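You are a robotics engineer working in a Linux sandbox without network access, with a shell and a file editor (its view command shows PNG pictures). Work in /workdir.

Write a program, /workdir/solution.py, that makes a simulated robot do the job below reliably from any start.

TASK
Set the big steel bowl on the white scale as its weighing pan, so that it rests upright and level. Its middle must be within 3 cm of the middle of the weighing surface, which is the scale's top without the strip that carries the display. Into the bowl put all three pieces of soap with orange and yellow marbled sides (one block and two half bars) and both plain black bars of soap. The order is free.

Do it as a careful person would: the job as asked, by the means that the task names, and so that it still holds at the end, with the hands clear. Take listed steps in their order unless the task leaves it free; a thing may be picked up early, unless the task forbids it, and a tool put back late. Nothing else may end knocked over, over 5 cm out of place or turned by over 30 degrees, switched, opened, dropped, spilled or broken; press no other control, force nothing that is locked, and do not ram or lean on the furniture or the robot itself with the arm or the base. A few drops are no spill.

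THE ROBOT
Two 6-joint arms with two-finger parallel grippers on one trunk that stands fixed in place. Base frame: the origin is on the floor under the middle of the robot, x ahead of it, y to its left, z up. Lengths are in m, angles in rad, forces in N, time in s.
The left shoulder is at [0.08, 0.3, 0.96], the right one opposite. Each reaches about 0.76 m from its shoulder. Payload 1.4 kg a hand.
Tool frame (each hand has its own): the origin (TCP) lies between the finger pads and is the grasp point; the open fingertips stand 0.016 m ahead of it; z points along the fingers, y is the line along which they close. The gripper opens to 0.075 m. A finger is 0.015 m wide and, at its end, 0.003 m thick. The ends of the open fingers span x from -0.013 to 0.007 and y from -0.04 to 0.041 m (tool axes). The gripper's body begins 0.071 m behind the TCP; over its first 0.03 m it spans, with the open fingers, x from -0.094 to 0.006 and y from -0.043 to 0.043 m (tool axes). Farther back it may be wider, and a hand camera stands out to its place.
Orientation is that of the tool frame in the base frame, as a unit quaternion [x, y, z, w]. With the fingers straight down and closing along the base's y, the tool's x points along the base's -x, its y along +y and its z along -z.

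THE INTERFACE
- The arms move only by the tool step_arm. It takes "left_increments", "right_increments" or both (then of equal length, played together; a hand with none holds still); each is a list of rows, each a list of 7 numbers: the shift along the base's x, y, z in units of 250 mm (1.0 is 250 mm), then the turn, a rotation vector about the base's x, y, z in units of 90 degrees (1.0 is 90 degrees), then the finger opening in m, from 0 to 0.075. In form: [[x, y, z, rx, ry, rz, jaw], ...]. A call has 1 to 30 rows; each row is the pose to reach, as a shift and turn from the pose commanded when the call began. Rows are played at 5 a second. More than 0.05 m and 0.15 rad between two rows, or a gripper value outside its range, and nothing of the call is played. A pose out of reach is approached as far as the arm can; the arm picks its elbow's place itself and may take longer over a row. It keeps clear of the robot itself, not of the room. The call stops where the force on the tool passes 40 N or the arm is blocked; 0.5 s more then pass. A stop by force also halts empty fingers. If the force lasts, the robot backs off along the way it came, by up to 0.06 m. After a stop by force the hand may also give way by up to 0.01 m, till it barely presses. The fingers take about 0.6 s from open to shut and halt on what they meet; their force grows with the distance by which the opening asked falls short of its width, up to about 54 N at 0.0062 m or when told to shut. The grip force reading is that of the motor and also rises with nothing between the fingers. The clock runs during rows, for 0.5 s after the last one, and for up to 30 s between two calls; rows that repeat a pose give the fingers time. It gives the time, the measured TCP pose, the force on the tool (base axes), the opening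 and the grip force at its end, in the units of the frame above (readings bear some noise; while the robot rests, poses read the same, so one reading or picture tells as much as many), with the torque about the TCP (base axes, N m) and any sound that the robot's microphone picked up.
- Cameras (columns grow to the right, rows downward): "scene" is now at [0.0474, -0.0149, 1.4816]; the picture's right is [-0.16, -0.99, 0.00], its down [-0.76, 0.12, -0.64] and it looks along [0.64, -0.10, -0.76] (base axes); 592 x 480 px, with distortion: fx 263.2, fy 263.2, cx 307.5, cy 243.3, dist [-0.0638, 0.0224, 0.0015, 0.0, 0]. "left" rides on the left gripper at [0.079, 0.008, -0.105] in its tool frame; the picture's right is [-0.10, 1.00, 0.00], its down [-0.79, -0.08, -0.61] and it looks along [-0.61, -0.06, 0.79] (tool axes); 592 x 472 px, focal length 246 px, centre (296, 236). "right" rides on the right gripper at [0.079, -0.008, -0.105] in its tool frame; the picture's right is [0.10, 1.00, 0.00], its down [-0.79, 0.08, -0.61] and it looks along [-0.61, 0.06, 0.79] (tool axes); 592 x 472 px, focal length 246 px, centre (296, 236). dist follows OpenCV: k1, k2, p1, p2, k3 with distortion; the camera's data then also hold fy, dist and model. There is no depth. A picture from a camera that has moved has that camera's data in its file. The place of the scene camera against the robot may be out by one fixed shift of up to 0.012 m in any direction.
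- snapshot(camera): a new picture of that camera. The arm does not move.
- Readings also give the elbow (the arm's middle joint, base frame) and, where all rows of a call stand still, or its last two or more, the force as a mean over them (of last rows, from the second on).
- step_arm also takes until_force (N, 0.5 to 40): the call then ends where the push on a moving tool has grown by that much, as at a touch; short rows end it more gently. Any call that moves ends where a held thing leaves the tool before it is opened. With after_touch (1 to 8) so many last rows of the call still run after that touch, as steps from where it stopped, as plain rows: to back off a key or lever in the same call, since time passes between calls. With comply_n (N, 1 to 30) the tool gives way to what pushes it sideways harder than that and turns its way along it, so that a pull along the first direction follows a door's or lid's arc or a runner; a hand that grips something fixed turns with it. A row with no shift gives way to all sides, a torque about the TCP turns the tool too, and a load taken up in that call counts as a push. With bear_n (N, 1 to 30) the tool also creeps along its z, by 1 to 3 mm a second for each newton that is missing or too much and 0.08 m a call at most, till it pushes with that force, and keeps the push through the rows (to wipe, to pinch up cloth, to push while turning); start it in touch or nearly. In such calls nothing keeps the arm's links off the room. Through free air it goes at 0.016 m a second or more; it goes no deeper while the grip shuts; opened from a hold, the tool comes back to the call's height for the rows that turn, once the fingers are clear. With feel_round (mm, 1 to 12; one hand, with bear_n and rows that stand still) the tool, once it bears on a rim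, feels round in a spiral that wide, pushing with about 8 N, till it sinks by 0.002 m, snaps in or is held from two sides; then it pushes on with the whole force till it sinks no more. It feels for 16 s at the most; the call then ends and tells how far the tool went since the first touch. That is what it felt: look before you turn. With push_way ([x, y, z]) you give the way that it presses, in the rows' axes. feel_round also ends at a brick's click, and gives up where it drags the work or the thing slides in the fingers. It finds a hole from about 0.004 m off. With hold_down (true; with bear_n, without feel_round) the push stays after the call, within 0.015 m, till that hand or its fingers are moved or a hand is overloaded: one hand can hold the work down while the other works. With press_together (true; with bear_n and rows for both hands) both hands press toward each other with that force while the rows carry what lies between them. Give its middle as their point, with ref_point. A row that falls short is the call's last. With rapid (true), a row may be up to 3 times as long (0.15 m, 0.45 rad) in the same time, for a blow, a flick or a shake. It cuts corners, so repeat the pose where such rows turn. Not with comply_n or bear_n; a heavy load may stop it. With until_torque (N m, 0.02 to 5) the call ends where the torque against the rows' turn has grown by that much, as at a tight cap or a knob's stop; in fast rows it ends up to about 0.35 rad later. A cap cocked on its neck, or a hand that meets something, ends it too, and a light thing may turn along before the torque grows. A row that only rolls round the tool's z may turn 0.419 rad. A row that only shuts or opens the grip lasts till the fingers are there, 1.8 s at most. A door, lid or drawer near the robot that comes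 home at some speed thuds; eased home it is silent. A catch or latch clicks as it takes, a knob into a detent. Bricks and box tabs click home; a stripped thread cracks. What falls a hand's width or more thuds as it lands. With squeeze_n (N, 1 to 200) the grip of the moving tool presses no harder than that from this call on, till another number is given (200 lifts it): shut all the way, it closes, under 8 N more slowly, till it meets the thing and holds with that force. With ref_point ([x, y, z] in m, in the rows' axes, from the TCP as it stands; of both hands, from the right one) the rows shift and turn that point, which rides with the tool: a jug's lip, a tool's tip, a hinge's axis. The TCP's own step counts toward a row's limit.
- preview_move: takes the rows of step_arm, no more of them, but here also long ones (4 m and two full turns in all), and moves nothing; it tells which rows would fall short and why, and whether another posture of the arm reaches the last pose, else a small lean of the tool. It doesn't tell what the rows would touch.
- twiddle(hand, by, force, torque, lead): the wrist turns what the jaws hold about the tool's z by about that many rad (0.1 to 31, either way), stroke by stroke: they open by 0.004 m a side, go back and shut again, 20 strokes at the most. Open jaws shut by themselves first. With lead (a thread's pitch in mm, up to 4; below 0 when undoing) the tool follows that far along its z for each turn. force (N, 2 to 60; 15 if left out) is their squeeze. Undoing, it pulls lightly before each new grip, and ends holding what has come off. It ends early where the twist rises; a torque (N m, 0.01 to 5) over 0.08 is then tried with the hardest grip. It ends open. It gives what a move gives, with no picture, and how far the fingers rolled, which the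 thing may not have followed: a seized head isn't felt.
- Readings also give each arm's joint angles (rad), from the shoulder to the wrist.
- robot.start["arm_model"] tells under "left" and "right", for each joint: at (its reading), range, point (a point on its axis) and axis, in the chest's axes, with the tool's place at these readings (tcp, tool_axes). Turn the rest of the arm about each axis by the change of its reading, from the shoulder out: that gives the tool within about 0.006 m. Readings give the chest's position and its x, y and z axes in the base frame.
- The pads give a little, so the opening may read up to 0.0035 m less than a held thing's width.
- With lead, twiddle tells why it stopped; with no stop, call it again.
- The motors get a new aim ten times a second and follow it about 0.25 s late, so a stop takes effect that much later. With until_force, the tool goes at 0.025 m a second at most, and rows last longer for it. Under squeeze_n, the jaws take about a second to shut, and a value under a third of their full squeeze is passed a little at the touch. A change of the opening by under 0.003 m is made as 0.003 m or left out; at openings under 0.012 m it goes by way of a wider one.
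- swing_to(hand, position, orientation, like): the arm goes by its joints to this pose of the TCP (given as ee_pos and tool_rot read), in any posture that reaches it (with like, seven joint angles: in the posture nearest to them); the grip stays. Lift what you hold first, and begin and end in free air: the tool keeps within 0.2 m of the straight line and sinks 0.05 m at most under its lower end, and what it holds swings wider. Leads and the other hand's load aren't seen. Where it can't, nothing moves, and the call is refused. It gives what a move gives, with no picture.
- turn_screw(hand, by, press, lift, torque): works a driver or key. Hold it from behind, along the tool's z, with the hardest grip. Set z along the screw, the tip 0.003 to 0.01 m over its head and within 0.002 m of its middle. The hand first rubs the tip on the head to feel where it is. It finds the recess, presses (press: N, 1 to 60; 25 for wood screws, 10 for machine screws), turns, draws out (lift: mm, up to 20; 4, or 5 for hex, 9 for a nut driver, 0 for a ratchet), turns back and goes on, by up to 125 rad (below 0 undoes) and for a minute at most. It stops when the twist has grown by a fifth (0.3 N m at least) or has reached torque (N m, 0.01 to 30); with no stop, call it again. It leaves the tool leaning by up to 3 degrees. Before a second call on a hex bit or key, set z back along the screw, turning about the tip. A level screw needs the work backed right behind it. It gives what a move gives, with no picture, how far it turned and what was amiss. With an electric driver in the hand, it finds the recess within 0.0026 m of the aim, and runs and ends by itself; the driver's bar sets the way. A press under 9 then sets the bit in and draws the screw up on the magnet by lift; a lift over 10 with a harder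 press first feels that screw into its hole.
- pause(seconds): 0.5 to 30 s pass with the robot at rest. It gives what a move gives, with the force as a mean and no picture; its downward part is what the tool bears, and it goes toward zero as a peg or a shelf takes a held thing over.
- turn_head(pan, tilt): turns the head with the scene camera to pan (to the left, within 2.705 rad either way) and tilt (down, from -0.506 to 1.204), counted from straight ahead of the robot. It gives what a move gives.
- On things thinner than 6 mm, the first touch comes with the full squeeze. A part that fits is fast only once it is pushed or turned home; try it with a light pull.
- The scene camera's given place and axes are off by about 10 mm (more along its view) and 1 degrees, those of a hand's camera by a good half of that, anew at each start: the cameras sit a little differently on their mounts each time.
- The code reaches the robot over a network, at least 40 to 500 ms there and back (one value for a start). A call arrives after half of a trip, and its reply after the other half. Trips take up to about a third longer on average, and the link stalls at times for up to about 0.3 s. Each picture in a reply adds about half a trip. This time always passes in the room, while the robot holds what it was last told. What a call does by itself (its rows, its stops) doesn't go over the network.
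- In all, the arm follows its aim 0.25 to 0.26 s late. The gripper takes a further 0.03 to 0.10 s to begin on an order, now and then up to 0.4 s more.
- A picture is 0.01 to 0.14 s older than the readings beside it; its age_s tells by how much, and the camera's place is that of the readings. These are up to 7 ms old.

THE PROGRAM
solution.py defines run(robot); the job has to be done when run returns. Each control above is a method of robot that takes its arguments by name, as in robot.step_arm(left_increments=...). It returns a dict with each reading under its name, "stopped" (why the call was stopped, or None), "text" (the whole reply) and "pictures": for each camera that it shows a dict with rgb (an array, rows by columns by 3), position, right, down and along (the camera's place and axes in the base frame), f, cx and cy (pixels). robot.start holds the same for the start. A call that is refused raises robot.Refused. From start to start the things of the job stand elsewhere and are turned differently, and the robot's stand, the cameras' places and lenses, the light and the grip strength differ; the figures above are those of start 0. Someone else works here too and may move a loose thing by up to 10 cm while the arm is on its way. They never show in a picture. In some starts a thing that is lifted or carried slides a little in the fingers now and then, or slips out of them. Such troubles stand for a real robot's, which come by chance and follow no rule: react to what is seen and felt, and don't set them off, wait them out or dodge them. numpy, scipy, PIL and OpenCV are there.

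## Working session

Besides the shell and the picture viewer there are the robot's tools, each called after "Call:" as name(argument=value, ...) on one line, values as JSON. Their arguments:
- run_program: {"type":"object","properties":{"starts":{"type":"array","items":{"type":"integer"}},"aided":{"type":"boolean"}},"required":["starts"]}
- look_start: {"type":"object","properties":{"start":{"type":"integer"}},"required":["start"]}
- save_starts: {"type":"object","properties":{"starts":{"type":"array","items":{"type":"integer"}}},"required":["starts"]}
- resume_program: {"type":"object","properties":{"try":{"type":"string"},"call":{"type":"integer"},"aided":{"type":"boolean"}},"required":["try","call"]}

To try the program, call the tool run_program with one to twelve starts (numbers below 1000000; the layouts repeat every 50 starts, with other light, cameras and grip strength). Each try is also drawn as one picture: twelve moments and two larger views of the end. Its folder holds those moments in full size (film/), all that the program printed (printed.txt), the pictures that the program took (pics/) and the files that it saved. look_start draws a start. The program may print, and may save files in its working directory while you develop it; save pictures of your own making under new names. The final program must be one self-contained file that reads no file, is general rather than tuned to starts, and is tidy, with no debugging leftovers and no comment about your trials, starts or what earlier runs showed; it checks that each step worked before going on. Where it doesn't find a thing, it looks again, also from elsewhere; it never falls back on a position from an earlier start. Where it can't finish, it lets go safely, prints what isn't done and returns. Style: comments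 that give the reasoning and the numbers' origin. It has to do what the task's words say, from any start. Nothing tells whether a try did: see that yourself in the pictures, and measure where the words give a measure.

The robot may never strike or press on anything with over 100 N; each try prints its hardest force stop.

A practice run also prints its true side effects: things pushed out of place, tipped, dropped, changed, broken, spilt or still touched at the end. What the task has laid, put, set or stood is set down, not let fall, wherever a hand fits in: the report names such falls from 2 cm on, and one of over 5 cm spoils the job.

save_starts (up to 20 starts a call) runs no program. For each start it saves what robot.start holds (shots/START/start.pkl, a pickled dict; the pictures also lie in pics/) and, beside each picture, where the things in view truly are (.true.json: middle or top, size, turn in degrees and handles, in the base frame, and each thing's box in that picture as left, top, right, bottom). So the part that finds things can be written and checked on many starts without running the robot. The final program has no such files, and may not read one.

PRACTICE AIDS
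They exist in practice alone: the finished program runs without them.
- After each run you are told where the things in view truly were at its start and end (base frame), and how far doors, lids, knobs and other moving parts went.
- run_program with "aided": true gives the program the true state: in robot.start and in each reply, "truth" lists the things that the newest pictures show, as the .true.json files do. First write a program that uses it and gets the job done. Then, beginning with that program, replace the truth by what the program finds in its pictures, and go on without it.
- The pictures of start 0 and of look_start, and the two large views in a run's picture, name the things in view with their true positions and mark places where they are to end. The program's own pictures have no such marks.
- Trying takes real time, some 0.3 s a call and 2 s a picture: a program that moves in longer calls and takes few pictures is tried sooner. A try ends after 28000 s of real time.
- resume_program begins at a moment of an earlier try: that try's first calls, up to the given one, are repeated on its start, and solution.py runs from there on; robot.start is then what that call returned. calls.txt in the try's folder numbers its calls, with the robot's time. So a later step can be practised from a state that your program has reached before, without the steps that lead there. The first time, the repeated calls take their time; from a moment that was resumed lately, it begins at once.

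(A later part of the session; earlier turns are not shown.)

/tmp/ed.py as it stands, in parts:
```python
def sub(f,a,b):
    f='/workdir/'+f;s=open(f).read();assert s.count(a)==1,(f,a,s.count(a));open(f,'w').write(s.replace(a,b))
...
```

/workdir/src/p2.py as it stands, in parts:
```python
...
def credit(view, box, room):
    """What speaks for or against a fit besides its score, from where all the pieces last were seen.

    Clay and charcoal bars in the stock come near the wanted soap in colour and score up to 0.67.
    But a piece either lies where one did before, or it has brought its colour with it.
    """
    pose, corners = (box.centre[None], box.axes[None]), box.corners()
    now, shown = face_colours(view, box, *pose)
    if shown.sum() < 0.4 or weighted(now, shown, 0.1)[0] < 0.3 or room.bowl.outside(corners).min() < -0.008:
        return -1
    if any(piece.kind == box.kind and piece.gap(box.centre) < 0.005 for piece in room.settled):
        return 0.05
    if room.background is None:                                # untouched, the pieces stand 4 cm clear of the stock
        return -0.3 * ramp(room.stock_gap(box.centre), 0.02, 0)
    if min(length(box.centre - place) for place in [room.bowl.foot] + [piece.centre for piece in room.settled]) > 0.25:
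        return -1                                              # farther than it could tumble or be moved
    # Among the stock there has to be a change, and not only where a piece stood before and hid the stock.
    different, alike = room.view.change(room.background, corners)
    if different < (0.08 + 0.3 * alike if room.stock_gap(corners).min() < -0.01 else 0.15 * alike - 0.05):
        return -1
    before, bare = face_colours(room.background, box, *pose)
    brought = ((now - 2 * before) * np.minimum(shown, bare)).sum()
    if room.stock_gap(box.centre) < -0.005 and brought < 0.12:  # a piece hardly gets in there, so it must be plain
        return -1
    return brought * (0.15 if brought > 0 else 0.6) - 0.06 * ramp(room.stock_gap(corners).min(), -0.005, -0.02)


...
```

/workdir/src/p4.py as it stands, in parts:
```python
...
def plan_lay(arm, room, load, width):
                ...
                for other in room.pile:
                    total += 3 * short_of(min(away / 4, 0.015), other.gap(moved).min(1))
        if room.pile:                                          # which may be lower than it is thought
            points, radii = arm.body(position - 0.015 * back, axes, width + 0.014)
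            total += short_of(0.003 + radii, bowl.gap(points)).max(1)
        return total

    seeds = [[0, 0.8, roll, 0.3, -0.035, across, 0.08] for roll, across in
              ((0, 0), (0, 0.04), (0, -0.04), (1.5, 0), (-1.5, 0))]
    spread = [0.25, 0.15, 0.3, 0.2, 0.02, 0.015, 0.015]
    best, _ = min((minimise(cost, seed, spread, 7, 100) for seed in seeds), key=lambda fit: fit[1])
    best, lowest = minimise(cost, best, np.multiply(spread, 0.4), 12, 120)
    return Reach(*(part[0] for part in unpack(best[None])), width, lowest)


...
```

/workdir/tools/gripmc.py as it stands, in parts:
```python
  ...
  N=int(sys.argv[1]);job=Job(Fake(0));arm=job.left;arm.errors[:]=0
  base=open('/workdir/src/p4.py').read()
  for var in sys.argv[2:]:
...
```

Call:
run_program(starts=[45,135,136,137,138,139,145,195], aided=true)

```text
start 45: the program ran to its end; ended at 472 s after 291 calls; force stops 0; side effects: none; picture: runs/042_start45/film.png
truly, at the start (base frame, m): steel mixing bowl middle [0.584, -0.42, 0.922], turned -6.0 degrees; kitchen scale pan top [0.562, -0.13, 0.878], turned 90.0 degrees; marbled soap half bar middle [0.496, 0.16, 0.916], turned -90.0 degrees; marbled soap half bar middle [0.495, 0.159, 0.879], turned -90.0 degrees; marbled soap bar middle [0.472, 0.275, 0.904], turned -167.0 degrees; tar soap bar middle [0.54, 0.017, 0.9], turned -90.0 degrees; tar soap bar middle [0.536, 0.011, 0.873], turned -90.0 degrees; clay soap bar middle [0.558, 0.314, 0.893], turned -90.0 degrees; clay soap bar middle [0.58, 0.314, 0.893], turned -90.0 degrees; plain soap bar middle [0.577, 0.191, 0.873], turned -90.0 degrees; plain soap bar middle [0.577, 0.19, 0.9], turned -90.0 degrees; rose soap bar middle [0.602, 0.315, 0.893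], turned -90.0 degrees; plain soap bar middle [0.579, 0.173, 0.929], turned -90.0 degrees; rose soap bar middle [0.622, 0.314, 0.892], turned -90.0 degrees; rose soap bar middle [0.645, 0.314, 0.892], turned -90.0 degrees; sage soap bar middle [0.645, 0.21, 0.893], turned -90.0 degrees
truly, at the end (base frame, m): steel mixing bowl middle [0.551, -0.126, 0.94], turned 6.0 degrees; marbled soap half bar middle [0.587, -0.085, 0.914], turned -13.0 degrees; marbled soap half bar middle [0.552, -0.089, 0.921], turned -1.0 degrees; marbled soap bar middle [0.552, -0.128, 0.902], turned 91.0 degrees; tar soap bar middle [0.546, -0.165, 0.925], turned -2.0 degrees; tar soap bar middle [0.522, -0.182, 0.948], turned -13.0 degrees; clay soap bar middle [0.558, 0.314, 0.893], turned -90.0 degrees; clay soap bar middle [0.58, 0.314, 0.893], turned -90.0 degrees
truly, parts that move: press lever turns from 0 (shut) to 90 (open) degrees: -0 at the start, -0 to -0 on the way, -0 at the end; press ram slides from 0 (shut) to 38 (open) mm: -0 at the start, -0 to -0 on the way, -0 at the end; kitchen scale tare button slides from 0 (shut) to 2 (open) mm: -0 at the start, -0 to -0 on the way, -0 at the end
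The bowl stands on the scale with all five pieces of soap in it.

start 135: the program ran to its end; ended at 500 s after 281 calls; force stops 0; side effects: none; picture: runs/042_start135/film.png
truly, at the start (base frame, m): steel mixing bowl middle [0.614, -0.387, 0.922], turned 92.0 degrees; kitchen scale pan top [0.612, -0.08, 0.878], turned 90.0 degrees; marbled soap half bar middle [0.546, 0.21, 0.916], turned -90.0 degrees; marbled soap half bar middle [0.545, 0.209, 0.879], turned -90.0 degrees; marbled soap bar middle [0.538, 0.328, 0.904], turned 95.0 degrees; tar soap bar middle [0.59, 0.067, 0.9], turned -90.0 degrees; tar soap bar middle [0.586, 0.061, 0.873], turned -90.0 degrees; clay soap bar middle [0.608, 0.364, 0.893], turned -90.0 degrees; plain soap bar middle [0.627, 0.241, 0.873], turned -90.0 degrees; plain soap bar middle [0.627, 0.24, 0.9], turned -90.0 degrees; clay soap bar middle [0.63, 0.364, 0.893], turned -90.0 degrees; plain soap bar middle [0.629, 0.223, 0.929], turned -90.0 degrees; rose soap bar middle [0.652, 0.365, 0.893], turned -90.0 degrees; rose soap bar middle [0.672, 0.364, 0.892], turned -90.0 degrees; sage soap bar middle [0.695, 0.26, 0.893], turned -90.0 degrees; rose soap bar middle [0.695, 0.364, 0.892], turned -90.0 degrees
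truly, at the end (base frame, m): steel mixing bowl middle [0.603, -0.074, 0.94], turned 103.0 degrees; marbled soap half bar middle [0.617, -0.049, 0.906], turned 168.0 degrees; marbled soap half bar middle [0.588, -0.116, 0.917], turned 167.0 degrees; marbled soap bar middle [0.597, -0.08, 0.901], turned -122.0 degrees; tar soap bar middle [0.602, -0.066, 0.934], turned -30.0 degrees; tar soap bar middle [0.599, -0.057, 0.963], turned -33.0 degrees; clay soap bar middle [0.608, 0.364, 0.893], turned -90.0 degrees
truly, parts that move: press lever turns from 0 (shut) to 90 (open) degrees: -0 at the start, -0 to -0 on the way, -0 at the end; press ram slides from 0 (shut) to 38 (open) mm: -0 at the start, -0 to -0 on the way, -0 at the end; kitchen scale tare button slides from 0 (shut) to 2 (open) mm: -0 at the start, -0 to -0 on the way, -0 at the end
The bowl stands on the scale with all five pieces of soap in it.

start 136: the program ran to its end; ended at 468 s after 284 calls; force stops 0; side effects: none; picture: runs/042_start136/film.png
truly, at the start (base frame, m): steel mixing bowl middle [0.573, -0.456, 0.922], turned -173.0 degrees; kitchen scale pan top [0.562, -0.13, 0.878], turned 90.0 degrees; marbled soap half bar middle [0.496, 0.16, 0.916], turned -90.0 degrees; marbled soap half bar middle [0.495, 0.159, 0.879], turned -90.0 degrees; marbled soap bar middle [0.499, 0.328, 0.904], turned 17.0 degrees; tar soap bar middle [0.54, 0.017, 0.9], turned -90.0 degrees; tar soap bar middle [0.536, 0.011, 0.873], turned -90.0 degrees; clay soap bar middle [0.558, 0.314, 0.893], turned -90.0 degrees; clay soap bar middle [0.58, 0.314, 0.893], turned -90.0 degrees; plain soap bar middle [0.577, 0.191, 0.873], turned -90.0 degrees; plain soap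 bar middle [0.577, 0.19, 0.9], turned -90.0 degrees; rose soap bar middle [0.602, 0.315, 0.893], turned -90.0 degrees; plain soap bar middle [0.579, 0.173, 0.929], turned -90.0 degrees; rose soap bar middle [0.622, 0.314, 0.892], turned -90.0 degrees; rose soap bar middle [0.645, 0.314, 0.892], turned -90.0 degrees; sage soap bar middle [0.645, 0.21, 0.893], turned -90.0 degrees
truly, at the end (base frame, m): steel mixing bowl middle [0.562, -0.128, 0.94], turned -166.0 degrees; marbled soap half bar middle [0.541, -0.146, 0.904], turned 151.0 degrees; marbled soap half bar middle [0.618, -0.125, 0.926], turned 94.0 degrees; tar soap bar middle [0.545, -0.119, 0.939], turned -48.0 degrees; tar soap bar middle [0.559, -0.102, 0.963], turned -41.0 degrees; clay soap bar middle [0.558, 0.314, 0.893], turned -90.0 degrees; clay soap bar middle [0.58, 0.314, 0.893], turned -90.0 degrees; rose soap bar middle [0.602, 0.315, 0.893], turned -90.0 degrees
truly, parts that move: press ram slides from 0 (shut) to 38 (open) mm: -0 at the start, -0 to -0 on the way, -0 at the end; press lever turns from 0 (shut) to 90 (open) degrees: -0 at the start, -0 to -0 on the way, -0 at the end; kitchen scale tare button slides from 0 (shut) to 2 (open) mm: -0 at the start, -0 to -0 on the way, -0 at the end
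The bowl stands on the scale with all five pieces of soap in it.

start 137: the program ran to its end; ended at 707 s after 388 calls; force stops 0; side effects: none; picture: runs/042_start137/film.png
truly, at the start (base frame, m): steel mixing bowl middle [0.599, -0.35, 0.922], turned 175.0 degrees; kitchen scale pan top [0.612, -0.08, 0.878], turned 90.0 degrees; marbled soap half bar middle [0.546, 0.21, 0.916], turned -90.0 degrees; marbled soap half bar middle [0.545, 0.209, 0.879], turned -90.0 degrees; marbled soap bar middle [0.524, 0.337, 0.904], turned -47.0 degrees; tar soap bar middle [0.59, 0.067, 0.9], turned -90.0 degrees; tar soap bar middle [0.586, 0.061, 0.873], turned -90.0 degrees; clay soap bar middle [0.608, 0.364, 0.893], turned -90.0 degrees; plain soap bar middle [0.627, 0.241, 0.873], turned -90.0 degrees; plain soap bar middle [0.627, 0.24, 0.9], turned -90.0 degrees; clay soap bar middle [0.63, 0.364, 0.893], turned -90.0 degrees; plain soap bar middle [0.629, 0.223, 0.929], turned -90.0 degrees; rose soap bar middle [0.652, 0.365, 0.893], turned -90.0 degrees; rose soap bar middle [0.672, 0.364, 0.892], turned -90.0 degrees; sage soap bar middle [0.695, 0.26, 0.893], turned -90.0 degrees; rose soap bar middle [0.695, 0.364, 0.892], turned -90.0 degrees
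truly, at the end (base frame, m): steel mixing bowl middle [0.598, -0.066, 0.94], turned 174.0 degrees; marbled soap half bar middle [0.58, -0.085, 0.901], turned 157.0 degrees; marbled soap half bar middle [0.62, -0.041, 0.91], turned 158.0 degrees; marbled soap bar middle [0.599, -0.058, 0.902], turned 49.0 degrees; tar soap bar middle [0.591, -0.063, 0.937], turned -32.0 degrees; tar soap bar middle [0.585, -0.049, 0.965], turned -42.0 degrees; clay soap bar middle [0.608, 0.364, 0.893], turned -90.0 degrees; clay soap bar middle [0.63, 0.364, 0.893], turned -90.0 degrees
truly, parts that move: press lever turns from 0 (shut) to 90 (open) degrees: -0 at the start, -0 to -0 on the way, -0 at the end; press ram slides from 0 (shut) to 38 (open) mm: -0 at the start, -0 to -0 on the way, -0 at the end; kitchen scale tare button slides from 0 (shut) to 2 (open) mm: -0 at the start, -0 to -0 on the way, -0 at the end
Looking again, because the load slipped out of the fingers.
The bowl stands on the scale with all five pieces of soap in it.

start 138: the program ran to its end; ended at 540 s after 316 calls; force stops 0; side effects: none; picture: runs/042_start138/film.png
truly, at the start (base frame, m): steel mixing bowl middle [0.576, -0.316, 0.922], turned 4.0 degrees; kitchen scale pan top [0.562, -0.03, 0.878], turned 90.0 degrees; marbled soap half bar middle [0.496, 0.26, 0.916], turned -90.0 degrees; marbled soap half bar middle [0.495, 0.259, 0.879], turned -90.0 degrees; marbled soap bar middle [0.475, 0.395, 0.904], turned 97.0 degrees; tar soap bar middle [0.54, 0.117, 0.9], turned -90.0 degrees; tar soap bar middle [0.536, 0.111, 0.873], turned -90.0 degrees; plain soap bar middle [0.577, 0.291, 0.873], turned -90.0 degrees; plain soap bar middle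 [0.577, 0.29, 0.9], turned -90.0 degrees; plain soap bar middle [0.579, 0.273, 0.929], turned -90.0 degrees; clay soap bar middle [0.558, 0.414, 0.893], turned -90.0 degrees; clay soap bar middle [0.58, 0.414, 0.893], turned -90.0 degrees; rose soap bar middle [0.602, 0.415, 0.893], turned -90.0 degrees; rose soap bar middle [0.622, 0.414, 0.892], turned -90.0 degrees; charcoal soap bar middle [0.629, 0.199, 0.893], turned -90.0 degrees; sage soap bar middle [0.645, 0.31, 0.893], turned -90.0 degrees
truly, at the end (base frame, m): steel mixing bowl middle [0.563, -0.022, 0.94], turned 1.0 degrees; marbled soap half bar middle [0.575, -0.003, 0.9], turned 168.0 degrees; marbled soap half bar middle [0.528, -0.054, 0.92], turned 166.0 degrees; marbled soap bar middle [0.556, -0.031, 0.901], turned 58.0 degrees; tar soap bar middle [0.566, -0.016, 0.931], turned -42.0 degrees; tar soap bar middle [0.584, -0.006, 0.958], turned -47.0 degrees; clay soap bar middle [0.558, 0.414, 0.893], turned -90.0 degrees; clay soap bar middle [0.58, 0.414, 0.893], turned -90.0 degrees; rose soap bar middle [0.602, 0.415, 0.893], turned -90.0 degrees; plain soap bar middle [0.579, 0.273, 0.929], turned -90.0 degrees; rose soap bar middle [0.622, 0.414, 0.892], turned -90.0 degrees; plain soap bar middle [0.577, 0.29, 0.9], turned -90.0 degrees
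truly, parts that move: press lever turns from 0 (shut) to 90 (open) degrees: -0 at the start, -0 to -0 on the way, -0 at the end; press ram slides from 0 (shut) to 38 (open) mm: -0 at the start, -0 to -0 on the way, -0 at the end; kitchen scale tare button slides from 0 (shut) to 2 (open) mm: -0 at the start, -0 to -0 on the way, -0 at the end
Looking again, because the load slipped out of the fingers.
The bowl stands on the scale with all five pieces of soap in it.

start 139: the program ran to its end; ended at 495 s after 298 calls; force stops 0; side effects: marbled soap half bar was let fall 3 cm into its place; picture: runs/042_start139/film.png
truly, at the start (base frame, m): steel mixing bowl middle [0.601, -0.381, 0.922], turned 0.0 degrees; kitchen scale pan top [0.612, -0.08, 0.878], turned 90.0 degrees; marbled soap half bar middle [0.546, 0.21, 0.916], turned -90.0 degrees; marbled soap half bar middle [0.545, 0.209, 0.879], turned -90.0 degrees; marbled soap bar middle [0.553, 0.379, 0.904], turned -162.0 degrees; tar soap bar middle [0.59, 0.067, 0.9], turned -90.0 degrees; tar soap bar middle [0.586, 0.061, 0.873], turned -90.0 degrees; clay soap bar middle [0.608, 0.364, 0.893], turned -90.0 degrees; plain soap bar middle [0.627, 0.241, 0.873], turned -90.0 degrees; plain soap bar middle [0.627, 0.24, 0.9], turned -90.0 degrees; clay soap bar middle [0.63, 0.364, 0.893], turned -90.0 degrees; plain soap bar middle [0.629, 0.223, 0.929], turned -90.0 degrees; rose soap bar middle [0.652, 0.365, 0.893], turned -90.0 degrees; rose soap bar middle [0.672, 0.364, 0.892], turned -90.0 degrees; sage soap bar middle [0.695, 0.26, 0.893], turned -90.0 degrees; rose soap bar middle [0.695, 0.364, 0.892], turned -90.0 degrees
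truly, at the end (base frame, m): steel mixing bowl middle [0.596, -0.084, 0.94], turned 5.0 degrees; marbled soap half bar middle [0.602, -0.068, 0.9], turned 169.0 degrees; marbled soap half bar middle [0.602, -0.148, 0.933], turned -153.0 degrees; marbled soap bar middle [0.586, -0.098, 0.902], turned 56.0 degrees; tar soap bar middle [0.62, -0.052, 0.929], turned -36.0 degrees; tar soap bar middle [0.579, -0.08, 0.951], turned -38.0 degrees; clay soap bar middle [0.608, 0.364, 0.893], turned -90.0 degrees
truly, parts that move: press lever turns from 0 (shut) to 90 (open) degrees: -0 at the start, -0 to -0 on the way, -0 at the end; press ram slides from 0 (shut) to 38 (open) mm: -0 at the start, -0 to -0 on the way, -0 at the end; kitchen scale tare button slides from 0 (shut) to 2 (open) mm: -0 at the start, -0 to -0 on the way, -0 at the end
The bowl stands on the scale with all five pieces of soap in it.

start 145: the program ran to its end; ended at 519 s after 307 calls; force stops 0; side effects: marbled soap half bar was let fall 3 cm into its place; picture: runs/042_start145/film.png
truly, at the start (base frame, m): steel mixing bowl middle [0.584, -0.42, 0.922], turned -6.0 degrees; kitchen scale pan top [0.562, -0.13, 0.878], turned 90.0 degrees; marbled soap half bar middle [0.496, 0.16, 0.916], turned -90.0 degrees; marbled soap half bar middle [0.495, 0.159, 0.879], turned -90.0 degrees; marbled soap bar middle [0.472, 0.275, 0.904], turned -167.0 degrees; tar soap bar middle [0.54, 0.017, 0.9], turned -90.0 degrees; tar soap bar middle [0.536, 0.011, 0.873], turned -90.0 degrees; clay soap bar middle [0.558, 0.314, 0.893], turned -90.0 degrees; clay soap bar middle [0.58, 0.314, 0.893], turned -90.0 degrees; plain soap bar middle [0.577, 0.191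, 0.873], turned -90.0 degrees; plain soap bar middle [0.577, 0.19, 0.9], turned -90.0 degrees; rose soap bar middle [0.602, 0.315, 0.893], turned -90.0 degrees; plain soap bar middle [0.579, 0.173, 0.929], turned -90.0 degrees; rose soap bar middle [0.622, 0.314, 0.892], turned -90.0 degrees; rose soap bar middle [0.645, 0.314, 0.892], turned -90.0 degrees; sage soap bar middle [0.645, 0.21, 0.893], turned -90.0 degrees
truly, at the end (base frame, m): steel mixing bowl middle [0.562, -0.124, 0.94], turned 5.0 degrees; marbled soap half bar middle [0.564, -0.092, 0.907], turned 28.0 degrees; marbled soap half bar middle [0.546, -0.178, 0.925], turned -162.0 degrees; marbled soap bar middle [0.568, -0.136, 0.901], turned -68.0 degrees; tar soap bar middle [0.571, -0.118, 0.938], turned -29.0 degrees; tar soap bar middle [0.55, -0.11, 0.963], turned -23.0 degrees; clay soap bar middle [0.558, 0.314, 0.893], turned -90.0 degrees; clay soap bar middle [0.58, 0.314, 0.893], turned -90.0 degrees; rose soap bar middle [0.602, 0.315, 0.893], turned -90.0 degrees
truly, parts that move: press lever turns from 0 (shut) to 90 (open) degrees: -0 at the start, -0 to -0 on the way, -0 at the end; press ram slides from 0 (shut) to 38 (open) mm: -0 at the start, -0 to -0 on the way, -0 at the end; kitchen scale tare button slides from 0 (shut) to 2 (open) mm: -0 at the start, -0 to -0 on the way, -0 at the end
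The bowl stands on the scale with all five pieces of soap in it.

start 195: the program ran to its end; ended at 504 s after 291 calls; force stops 0; side effects: none; picture: runs/042_start195/film.png
truly, at the start (base frame, m): steel mixing bowl middle [0.584, -0.42, 0.922], turned -6.0 degrees; kitchen scale pan top [0.562, -0.13, 0.878], turned 90.0 degrees; marbled soap half bar middle [0.496, 0.16, 0.916], turned -90.0 degrees; marbled soap half bar middle [0.495, 0.159, 0.879], turned -90.0 degrees; marbled soap bar middle [0.472, 0.275, 0.904], turned -167.0 degrees; tar soap bar middle [0.54, 0.017, 0.9], turned -90.0 degrees; tar soap bar middle [0.536, 0.011, 0.873], turned -90.0 degrees; clay soap bar middle [0.558, 0.314, 0.893], turned -90.0 degrees; clay soap bar middle [0.58, 0.314, 0.893], turned -90.0 degrees; plain soap bar middle [0.577, 0.191, 0.873], turned -90.0 degrees; plain soap bar middle [0.577, 0.19, 0.9], turned -90.0 degrees; rose soap bar middle [0.602, 0.315, 0.893], turned -90.0 degrees; plain soap bar middle [0.579, 0.173, 0.929], turned -90.0 degrees; rose soap bar middle [0.622, 0.314, 0.892], turned -90.0 degrees; rose soap bar middle [0.645, 0.314, 0.892], turned -90.0 degrees; sage soap bar middle [0.645, 0.21, 0.893], turned -90.0 degrees
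truly, at the end (base frame, m): steel mixing bowl middle [0.559, -0.122, 0.94], turned -7.0 degrees; marbled soap half bar middle [0.54, -0.147, 0.904], turned 158.0 degrees; marbled soap half bar middle [0.59, -0.079, 0.914], turned 155.0 degrees; marbled soap bar middle [0.56, -0.111, 0.901], turned -128.0 degrees; tar soap bar middle [0.569, -0.116, 0.931], turned -36.0 degrees; tar soap bar middle [0.574, -0.102, 0.958], turned -34.0 degrees; clay soap bar middle [0.558, 0.314, 0.893], turned -90.0 degrees; clay soap bar middle [0.58, 0.314, 0.893], turned -90.0 degrees; rose soap bar middle [0.602, 0.315, 0.893], turned -90.0 degrees
truly, parts that move: press lever turns from 0 (shut) to 90 (open) degrees: -0 at the start, -0 to -0 on the way, -0 at the end; press ram slides from 0 (shut) to 38 (open) mm: -0 at the start, -0 to -0 on the way, -0 at the end; kitchen scale tare button slides from 0 (shut) to 2 (open) mm: -0 at the start, -0 to -0 on the way, -0 at the end
Looking again, because the bowl is not where it was seen.
The bowl stands on the scale with all five pieces of soap in it.
```

```bash
cd /workdir && cat > /tmp/e.py <<'EOF'
exec(open('/tmp/ed.py').read())
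sub('src/p4.py','''
              ((0, 0), (0, 0.04), (0, -0.04), (1.5, 0), (-1.5, 0))]''','''
             ((0, 0), (0, 0.04), (0, -0.04), (1.5, 0), (-1.5, 0))]''')
sub('src/p2.py','score up to 0.67.','score up to 0.8.')
EOF
python /tmp/e.py; ./mk.sh final; cp solution.py /tmp/final_v2.py; rm -rf /tmp/src_v11; cp -r src /tmp/src_v11
awk 'length>120{print FILENAME": "FNR}' solution.py; python -m pyflakes solution.py 2>&1 | head; python -m pycodestyle --max-line-length=120 solution.py 2>&1 | head; grep -nE "open\(|pickle|truth|imread|np\.load|trial|start [0-9]|debug" solution.py; sed -n 272,283p src/p5.py; cat src/p3.py
```

```text
1735 solution.py
python3.13: No module named pyflakes
python3.13: No module named pycodestyle

    def check_overhang(self, piece, grip):
        """Have the bowl set aside for a piece that has fallen under its rim; 5 cm leave it firmly on the scale."""
        place = piece.centre - self.room.bowl.foot
        if grip.cost > CRAMPED and length(place) < 0.17 and place[1] > 0 and not self.aside:
            self.aside = 0.05
            raise Setback('the bowl hangs over the %s' % piece.kind)

    def pick(self, arm, piece, grip):
        room = self.room
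        self.check_overhang(piece, grip)
        arm.set_opening(OPEN)
# ----------------------------------------------------------------------------- kinematics

# Link lengths and joint ranges, as the robot's arm model gives them.
UPPER_ARM, FOREARM, ELBOW_KINK, WRIST_LINK = 0.264, np.hypot(0.245, 0.06), np.arctan2(0.06, 0.245), 0.074
SHOULDER_OUT = 0.02
WRIST_TO_TCP = np.array([0.044, 0.0, 0.1663])
WRIST_RANGE = np.array([1.535, 1.535, 2.059])                  # pitch, yaw and roll, either way
POINTING_AHEAD = np.array([[0.0, 0.0, 1.0], [0.0, 1.0, 0.0], [-1.0, 0.0, 0.0]])


def shoulder(side):
    return np.array([0.06, 0.3 * side, 0.96])


def joints_for(side, position, axes):
    """The six joint angles for a pose, and the length by which the arm could still stretch."""
    x, z = axes[..., 0], axes[..., 2]
    wrist = position - axes @ WRIST_TO_TCP - shoulder(side)
    swing = np.arctan2(wrist[..., 1], wrist[..., 0])
    c, s = np.cos(swing), np.sin(swing)
    pitch = np.arctan2(-z[..., 2], z[..., 0] * c + z[..., 1] * s)
    yaw = np.arcsin(np.clip(z[..., 1] * c - z[..., 0] * s, -1, 1))
    out = np.hypot(wrist[..., 0], wrist[..., 1]) - SHOULDER_OUT - WRIST_LINK * np.cos(pitch)
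    up = wrist[..., 2] + WRIST_LINK * np.sin(pitch)
    span = np.hypot(out, up)
    bend = np.arccos(np.clip((span ** 2 - UPPER_ARM ** 2 - FOREARM ** 2) / (2 * UPPER_ARM * FOREARM), -1, 1))
    lift = np.arctan2(out, up) - np.arctan2(FOREARM * np.sin(bend), UPPER_ARM + FOREARM * np.cos(bend))
    unrolled = -vector(np.sin(pitch) * c, np.sin(pitch) * s, np.cos(pitch))
    roll = np.arctan2((np.cross(unrolled, x) * z).sum(-1), (unrolled * x).sum(-1))
    flex = pitch - (lift + bend + ELBOW_KINK - np.pi / 2)
    return np.stack([swing, lift, bend, flex, yaw, roll], -1), UPPER_ARM + FOREARM - span


def pose_for(side, joints):
    swing, lift, bend, flex, yaw, roll = np.moveaxis(joints, -1, 0)
    pitch = lift + bend + ELBOW_KINK + flex - np.pi / 2
    out = SHOULDER_OUT + UPPER_ARM * np.sin(lift) + FOREARM * np.sin(lift + bend) + WRIST_LINK * np.cos(pitch)
    up = UPPER_ARM * np.cos(lift) + FOREARM * np.cos(lift + bend) - WRIST_LINK * np.sin(pitch)
    axes = about(2, swing) @ about(1, pitch) @ about(2, yaw) @ POINTING_AHEAD @ about(2, roll)
    return shoulder(side) + vector(out * np.cos(swing), out * np.sin(swing), up) + axes @ WRIST_TO_TCP, axes


def joint_slack(joints):
    """What is left of the tightest joint's range, at 0.1 m per rad so that it compares with lengths.
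    The pitch, which is often near its stop, may meet it some degrees before its reading says so."""
    wrist = WRIST_RANGE - (0.06, 0, 0) - abs(joints[..., 3:])
    return 0.1 * np.minimum(wrist.min(-1), 1.19 - abs(joints[..., 2] - 1.45))


def sensitivity(side, joints):
    """How the hand shifts and turns with each of the six joints, and with two shifts of the whole arm."""
    (position, axes), (moved, turned) = pose_for(side, joints), pose_for(side, joints + 1e-5 * np.eye(6))
    return np.c_[np.c_[moved - position, turn_between(axes, turned)].T / 1e-5, np.eye(6, 3), np.eye(6, 3)]


@functools.lru_cache(maxsize=8)
def hand_shape(opening):
    """The hand as spheres in the tool frame: centres and radii. The first FINGER_SPHERES are fingers."""
    spheres = []
    for way in (1, -1):
        for t in (0, 0.1, 0.2, 0.32, 0.45, 0.6, 0.8, 1):        # from the tip of the wedge to its base
            radius = 0.0015 + 0.009 * t ** 1.5
            front, back = 0.006 - 0.002 * t - radius, -0.003 - 0.087 * t + radius
            spheres += [(x, way * (opening / 2 + radius), 0.015 - 0.076 * t, radius)
                        for x in (front, (front + back) / 2, back)]
    spheres += [(x, y, -0.086, 0.017) for x in (-0.079, -0.044, -0.009) for y in (-0.03, -0.01, 0.01, 0.03)]
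    spheres += [(-0.044, 0, z, 0.035) for z in (-0.12, -0.145, -0.17)]                     # wrist
    spheres += [(x, 0, -0.123 + 0.12 * x, 0.007) for x in np.arange(-0.005, 0.07, 0.01)]   # camera stalk
    spheres += [(0.085, 0, -0.113, 0.021)]                                                 # camera
    spheres = np.array(spheres)
    return spheres[:, :3], spheres[:, 3]


FINGER_SPHERES = 48
# The finger's outline as its own camera sees it: x, distance outside the pad's face, z.
FINGER_OUTLINE = np.array([[-41, 0, -38], [-7.3, 0, 12], [8, 0.8, 14.5], [8.3, 7.2, -17.3], [6.5, 19.4, -41]]) / 1000


# ------------------------------------------------------------------------------------ arms

class Arm:
    """One arm. It is told true poses and allows for how far its readings were seen to be off."""

    def __init__(self, robot, name):
        self.robot, self.name, self.side = robot, name, 1 if name == 'left' else -1
        self.note(robot.start)
        self.aim = self.reading                                # the pose last commanded
        self.opening = OPEN                                    # the opening last commanded
        self.load = np.zeros((0, 3))                           # points of what it holds, tool frame
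        self.parted = self.load                                # where the last load left the hand
        self.held_width = 0.0
        self.origin, self.trail = [], []                       # joints where it lifted the load, and commands since
        self.head_error = np.zeros(2), 0.013                   # of the head camera in x and y, and its doubt
        self.forget()
        picture, (position, axes) = robot.start['pictures'][name], self.reading
        self.camera_at = (picture['position'] - position) @ axes
        self.camera_axes = axes.T @ np.array([picture[way] for way in ('right', 'down', 'along')]).T
        self.calibrate_camera(picture)

    def forget(self):
        """Start afresh with the errors: an offset of each joint, a shift of the arm against the room
        as the head camera sees it, and a further shift against the thing at hand. The joints may be
        3 degrees off each, but in such a way that the TCP is out by only some millimetres at the
        bench's edge."""
        self.errors, self.covariance = np.zeros(12), np.diag(np.square([0.05] * 6 + [0] * 6))
        self.learn(sensitivity(self.side, np.array([0, 0.6, 0.8, 1.3, 0, 0]))[:3], np.zeros(3), 0.005 ** 2 * np.eye(3))
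        self.errors[6:8], self.covariance[6:8, 6:8] = self.head_error[0], self.head_error[1] ** 2 * np.eye(2)

    def change_target(self):
        """Each thing has its own error of place, which says nothing about the next one's."""
        self.errors[9:] = self.covariance[9:] = self.covariance[:, 9:] = 0
        self.covariance[9:, 9:] = np.diag(np.square([0.005, 0.005, 0.002]))

    def learn(self, slopes, miss, noise):
        """A Kalman filter's update from three measures that depend on the errors with these slopes."""
        gain = self.covariance @ slopes.T @ np.linalg.inv(slopes @ self.covariance @ slopes.T + noise)
        self.errors = self.errors + gain @ miss
        self.covariance = self.covariance - gain @ slopes @ self.covariance

    def note(self, reply):
        self.reading = (np.array(reply[self.name + '_ee_pos']),
                        Rotation.from_quat(reply[self.name + '_tool_rot']).as_matrix())
        self.joints = joints_for(self.side, *self.reading)[0]
        self.width = reply[self.name + '_gripper_width']

    def pose_at(self, joints):
        """Where the hand truly is when its joints read like this."""
        position, axes = pose_for(self.side, joints + self.errors[:6])
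        return position + self.errors[6:9] + self.errors[9:], axes

    def joints_at(self, position, axes):
        """What the joints read at a true pose, and how far within the arm's reach it lies."""
        joints, spare = joints_for(self.side, position - self.errors[6:9] - self.errors[9:], axes)
        joints -= self.errors[:6]
        return joints, np.minimum(spare, joint_slack(joints))

    @property
    def pose(self):
        return self.pose_at(self.joints)

    @property
    def slopes(self):
        return sensitivity(self.side, self.joints + self.errors[:6])

    @property
    def doubt(self):
        """How far the hand may be shifted and turned from its pose, as standard deviations."""
        return np.sqrt(np.diag(self.slopes @ self.covariance @ self.slopes.T))

    @property
    def holding(self):
        return len(self.load) > 0

    def slack(self, position, axes):
        return self.joints_at(position, axes)[1]

    def body(self, position, axes, opening):
        """The spheres of the hand at a pose, and two for the wrist's motor, which stands out ahead."""
        centres, radii = hand_shape(opening)
        wrist = position - axes @ WRIST_TO_TCP
        ahead = np.cross(axes[..., 2], np.cross(UP, wrist - shoulder(self.side)))
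        motor = wrist[..., None, :] + (ahead / length(ahead)[..., None])[..., None, :] * [[0.04], [0.08]]
        return np.concatenate([placed(centres, position, axes), motor], -2), np.r_[radii, 0.035, 0.035]

    def within_reach(self, position, axes):
        """The nearest command (as read) that the joints allow: the robot ends a call at any other.
        The elbow stays bent by 15 degrees, as a straighter arm reads its friction as a large force."""
        joints, spare = joints_for(self.side, position, axes)
        if spare < 0.0045:
            outward = position - axes @ WRIST_TO_TCP - shoulder(self.side) + WRIST_LINK * UP
            joints, _ = joints_for(self.side, position - outward / length(outward) * (0.0045 - spare), axes)
        joints[3:] = np.clip(joints[3:], 0.01 - WRIST_RANGE, WRIST_RANGE - 0.01)
        return pose_for(self.side, joints)

    def eased(self, position, axes):
        """A pose to look from. High and far out, the wrist can't point the fingers as steeply down."""
        sideways = np.cross(position - shoulder(self.side), UP)
        choices = rotation(np.linspace(0, 0.5, 26)[:, None] * sideways / length(sideways)) @ axes
        return position, choices[np.minimum(self.slack(position, choices), 0.008).argmax()]

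    def play(self, poses, pace=0.03, hold=0):
        """Command poses (as read) in turn, at most pace per row; hold adds rows at the last one."""
        path = [self.aim]
        for position, axes in (self.within_reach(*pose) for pose in poses):
            start, start_axes = path[-1]
            turn = turn_between(start_axes, axes)
            count = int(np.ceil(max(length(position - start) / pace, length(turn) / (4 * pace), 0.01)))
            path += [(start + (position - start) * k / count, rotation(turn * k / count) @ start_axes)
                     for k in range(1, count + 1)]
        path = path[1:] + path[-1:] * hold
        while path:
            part, path = path[:30], path[30:]
            rows = [[*(position - self.aim[0]) / 0.25, *turn_between(self.aim[1], axes) / (np.pi / 2), self.opening]
                    for position, axes in part]
            reply = self.robot.step_arm(**{self.name + '_increments': rows})
            self.note(reply)
            # After a stop or a row out of reach the robot counts on from where the hand is.
            short = 'out of reach' in reply['text']
            self.aim = self.reading if reply['stopped'] or short else part[-1]
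            # Empty fingers read 0. A load that has only slid, even to the bowl's 6 mm lip, is still held.
            if self.holding and (self.width < 0.002 or 'left the tool' in reply['text']):
                self.part_with_load()
                raise Setback('the load slipped out of the fingers')
            if reply['stopped']:
                raise Setback('the arm was stopped: %s' % reply['stopped'])
            done = 1 + np.argmin([length(pose[0] - self.aim[0]) for pose in part]) if short else len(part)
            self.trail += part[:done]
            if short and part[done:] + path:
                return self.play(part[done:] + path, pace)

    def set_opening(self, opening, ease=0.0):
        """Move the fingers; ease shifts the command meanwhile, so that the arm stops pressing."""
        self.opening = float(np.clip(opening, 0, OPEN))
        self.play([(self.aim[0] + ease, self.aim[1])], hold=4)

    def move(self, position, axes, pace=0.015, tolerance=0.002):
        """Go straight to a pose and work off the sag and the friction, which are up to 2 cm."""
        goal, goal_axes = pose_for(self.side, self.joints_at(position, axes)[0])
        for attempt in range(5):
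            miss, turn = goal - self.reading[0], turn_between(self.reading[1], goal_axes)
            if attempt and length(miss) < tolerance * (1 + attempt / 4) and length(turn) < 0.025:
                break
            gain = 0.8 if attempt else 1.0
            # The arm is a spring of about 0.3 N per mm: these bounds keep a blocked hand near 10 N.
            lead = np.clip(self.aim[0] + gain * miss - goal, -0.022, (0.025, 0.022, 0.06))
            lead_turn = np.clip(turn_between(goal_axes, rotation(gain * turn) @ self.aim[1]), -0.12, 0.12)
            self.play([(goal + lead, rotation(lead_turn) @ goal_axes)], pace)

    def approach(self, position, axes):
        """Move in between things, and go no farther if the hand doesn't get there."""
        self.move(position, axes, 0.01)
        if length(position - self.pose[0]) > 0.007:
            raise Setback("something is in the hand's way")

    def feel(self, way, distance, press=0.009):
        """Step along a way till the hand falls behind its command by press; gives by how much it has.

        The force readings drown in the joints' friction, but a light touch holds the soft arm back.
        A free hand mostly keeps its lag to within 4 mm, once the first step has taken up the friction.
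        A sticking shoulder may add up to 11 mm, but unlike a touch it does not push the hand aside.
        """
        start, lags = self.reading[0], []
        while (self.reading[0] - start) @ way < distance and len(lags) < distance / 0.005 + 5:
            self.play([(self.aim[0] + 0.005 * way, self.aim[1])])
            lags.append(self.aim[0] - self.reading[0])
            behind = lags[-1] - np.median(lags[:4], 0)
            if behind @ way > press and length(behind) > press + 0.003:
                break
        return max(behind @ way, 0)

    def take(self, points, width):
        """Shut the fingers on a thing, given by its points, and check its width between them."""
        opening = self.opening
        self.set_opening(0)
        found = self.width
        if abs(found - width) > 0.011:
            self.set_opening(opening)
            raise Setback('the fingers shut to %.0f mm instead of %.0f mm' % (1000 * found, 1000 * width))
        position, axes = self.pose
        self.load, self.held_width = (points - position) @ axes, found
        self.origin, self.trail = [self.joints], []

    def lift(self, position, axes):
        self.move(position, axes, 0.01, 0.006)
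        self.origin, self.trail = self.origin + [self.joints], []

    def part_with_load(self):
        self.load, self.parted = self.load[:0], placed(self.load, *self.pose)

    def let_go(self, ease=0.0):
        """Open by 9 mm a side: enough to free the load, and little to push its neighbours with."""
        self.part_with_load()
        self.set_opening(self.held_width + 0.018, ease)

    def back_out(self):
        """Return the load along the way it came, and rise between straight up and the fingers' line."""
        if self.holding:
            self.play(self.trail[::-1], 0.02)
            for joints in self.origin[::-1]:
                self.move(*self.pose_at(joints), 0.01, 0.003)
            self.let_go()
        way = UP - self.aim[1][:, 2]
        self.play([(self.aim[0] + way / way[2] * np.clip(1.1 - self.aim[0][2], 0, 0.11), self.aim[1])], 0.015)

    def travel(self, position, axes, room):
        """Go to a pose in an arc that keeps the hand and its load clear of the room's things."""
        first, last = self.joints, self.joints_at(position, axes)[0]
        coarse = np.r_[0:FINGER_SPHERES:4, 2:FINGER_SPHERES:7, FINGER_SPHERES:FINGER_SPHERES + 23:2, -3:0]
        t = (1 - np.cos(np.linspace(0, np.pi, 21))) / 2         # closer together near both ends
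        # The arc is the joints' straight way plus three bows. The wrist keeps the hand's attitude
        # against the bows of the three big joints, and has one bow of its own.
        keeping = np.c_[np.eye(3), [0, -1, -1], np.zeros((3, 2))]
        bows = np.array([np.outer(np.sin(waves * np.pi * t), joints) for waves, some in
                         ((1, keeping), (2, keeping), (3, keeping), (1, np.eye(6)[3:])) for joints in some])

        def arcs(samples):
            return first + np.outer(t, last - first) + np.tensordot(samples, bows, 1)

        def cost(samples):
            joints = arcs(samples)
            at, turned = self.pose_at(joints)
            points, radii = self.body(at, turned, max(self.width, self.opening))
            points, radii = points[..., coarse, :], radii[coarse]
            gaps = (room.clearances(points) - radii).min(-1)
            steps, risk = length(np.diff(at, axis=1)), 0
            if self.holding:
                gaps = np.vstack([gaps, room.clearances(placed(self.load, at, turned), nearer_stock=0.02).min(-1)])
                risk = room.drop_risk(at + turned @ self.load.mean(0))[:, 1:]
            # 35 mm covers the sag, a load that droops, and the corners that the lagging arm cuts.
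            # From what is nearer than that at an end, the hand only has to draw away steadily.
            drawing_away = [gaps[..., end] + 0.3 * length(at - at[:, end]) for end in ([0], [-1])]
            margins = np.minimum(0.035, np.minimum(*drawing_away))
            return ((steps * (1 + risk) + 6 * steps ** 2).sum(1) + 400 * np.square(short_of(margins, gaps)).sum((0, 2))
                    + 30 * short_of(0.006, joint_slack(joints)).sum(1) + 0.15 * np.square(samples).sum(1)
                    + 3 * short_of(min(0.3, first[2], last[2]), joints[..., 2]).sum(1))

        raised = np.zeros(12)
        raised[1] = -0.2 * min(1, 8 * length(position - self.pose[0]))
        best, _ = minimise(cost, raised, np.repeat([0.14, 0.07, 0.04, 0.14], 3), 20, 150)
        path = list(zip(*pose_for(self.side, arcs(best)[1:])))
        self.play([(at + 0.006 * UP, turned) for at, turned in path])       # the arm hangs about 6 mm low

    def look(self):
        """A view from the hand's camera, squared with the room, with the hand and its load masked."""
        view = View(self.robot.snapshot(camera=self.name)['pictures'][self.name], self.camera_at, self.camera_axes)
        centres, radii = hand_shape(self.width)
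        lumps = centres[:, None] + radii[:, None, None] * NORMALS
        half, palm = FINGER_SPHERES // 2, CORNERS * (0.1, 0.12, 0.04) - (0.04, 0, 0.076)
        for part in (lumps[:half], lumps[half:FINGER_SPHERES], palm, self.load):
            if len(part):
                view.hide(part.reshape(-1, 3), 4)
        # From one look to the next the joints' play and the links' bending change.
        self.covariance = self.covariance + np.diag(np.square([0.003] * 6 + [0.0005] * 3 + [0.003, 0.003, 0.001]))
        view.axes = self.pose[1] @ self.camera_axes
        self.learn(self.slopes[3:], view.squaring_turn(self.doubt[3:] + 0.008), 0.01 ** 2 * np.eye(3))
        position, axes = self.pose
        view.position, view.axes = position + axes @ self.camera_at, axes @ self.camera_axes
        return view

    def calibrate_camera(self, picture):
        """Find where the camera really sits, from the open fingers in a picture: it may be 8 mm off."""
        view = View(picture, self.camera_at, self.camera_axes)
        t = np.linspace(0, len(FINGER_OUTLINE) - 1, 41)
        line = np.array([np.interp(t, range(len(FINGER_OUTLINE)), part) for part in FINGER_OUTLINE.T]).T
        fingers = np.array([(line + (0, OPEN / 2, 0)) * (1, way, 1) for way in (1, -1)])
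        ends = fingers[:, :-1].reshape(-1, 3), fingers[:, 1:].reshape(-1, 3)
        best = np.zeros(3)
        for blur, spread in ((3, 0.005), (0, 0.0015)):
            best, lowest = minimise(lambda some: -view.along(*(end - some[:, None] for end in ends), blur)[0].mean(1),
                                    best, [spread] * 3, 8, 400)
        if -lowest > 0.3:                                      # the fingers score 0.4 to 0.65
            self.camera_at = self.camera_at + best

    def locate(self, pivot, score, loose=False):
        """Fit a thing that is expected at pivot to the hand's view. It stands level at a known
        height, unless it is loose: then its lean may be some degrees off.

        score(centres, turns, blur) rates poses of the thing. Gives the score, the rotation that
        it has turned by, and how far from its expected place it shows against the fingers.
        """
        doubt = np.r_[self.doubt[:3] + (0.005, 0.005, 0.002), 0.008, 0.008, 0.12]
        doubt += loose * np.array([0.001, 0.001, 0.002, 0.04, 0.04, 0.02])

        def cost(blur):
            return lambda some: (0.008 * np.square(some / doubt).sum(1)
                                 - score(pivot + some[:, :3], rotation(some[:, 3:]), blur))

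        tipping = 1 if loose else 0.3
        spreads = [doubt * (scale, scale, 1, tipping, tipping, scale) for scale in (0.5, 1, 1.5, 2.5)]
        coarse = [minimise(cost(4), np.zeros(6), spread, 6, 400)[0] for spread in spreads]
        middle = [minimise(cost(2), start, doubt * 0.5, 7, 200)[0] for start in coarse]
        best, _ = min((minimise(cost(0), start, doubt * 0.25, 8, 200) for start in middle), key=lambda fit: fit[1])
        best, lowest = minimise(cost(0), best, doubt * 0.15, 12, 200)
        if loose:
            return -lowest, rotation(best[3:]), best[:3]
        # What a level thing seems to lean by is the hand's own error.
        return -lowest, about(2, best[5]), best[:3] + np.cross(best[3:] * (1, 1, 0), self.pose[0] - pivot)
```

View /workdir/runs/042_start45/film.png

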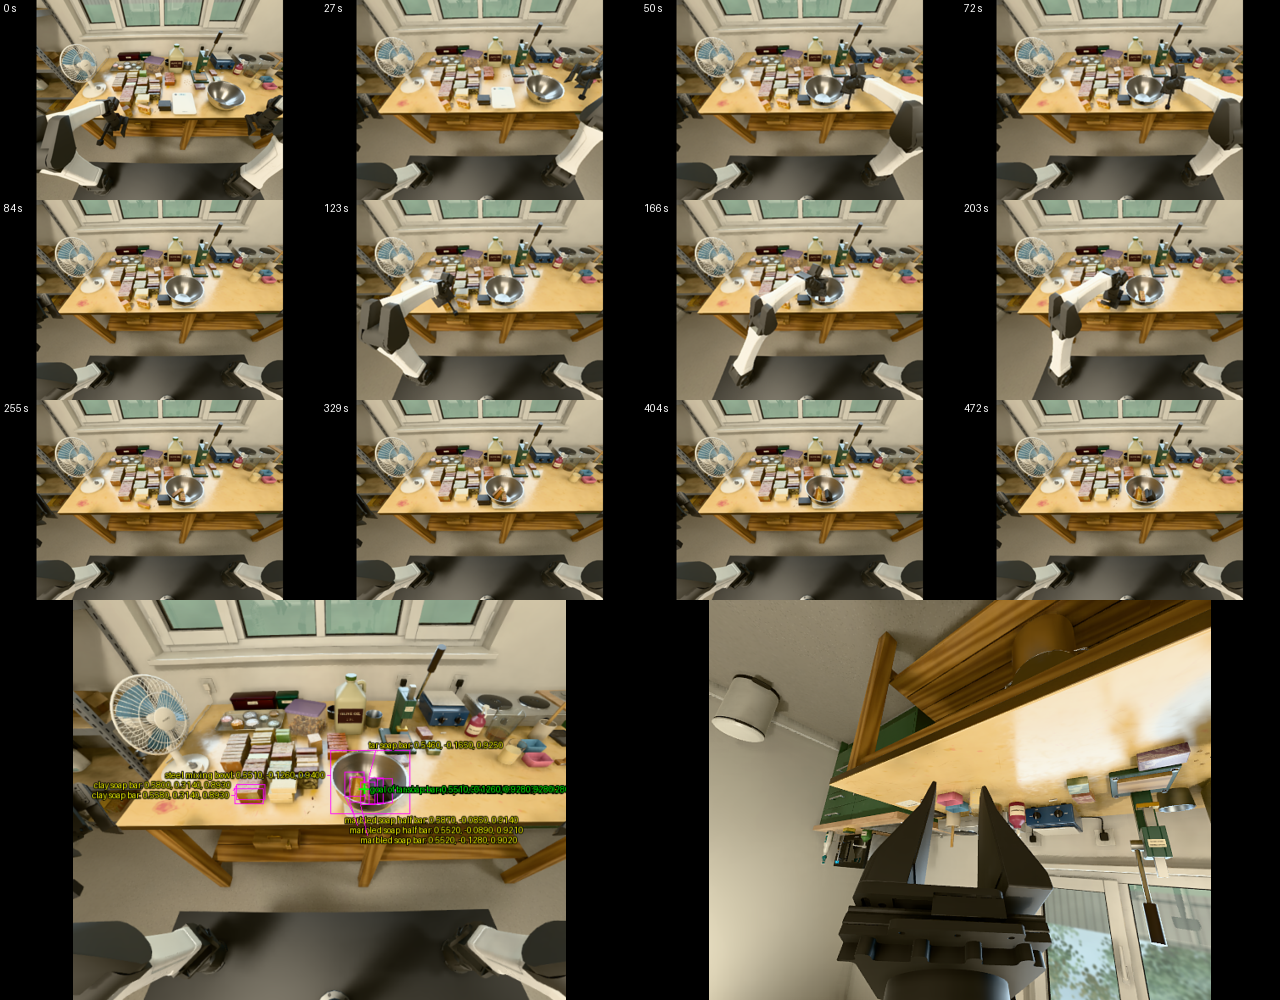

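Call:
run_program(starts=[46])

```text
start 46: the simulator could not run this start; take another
```

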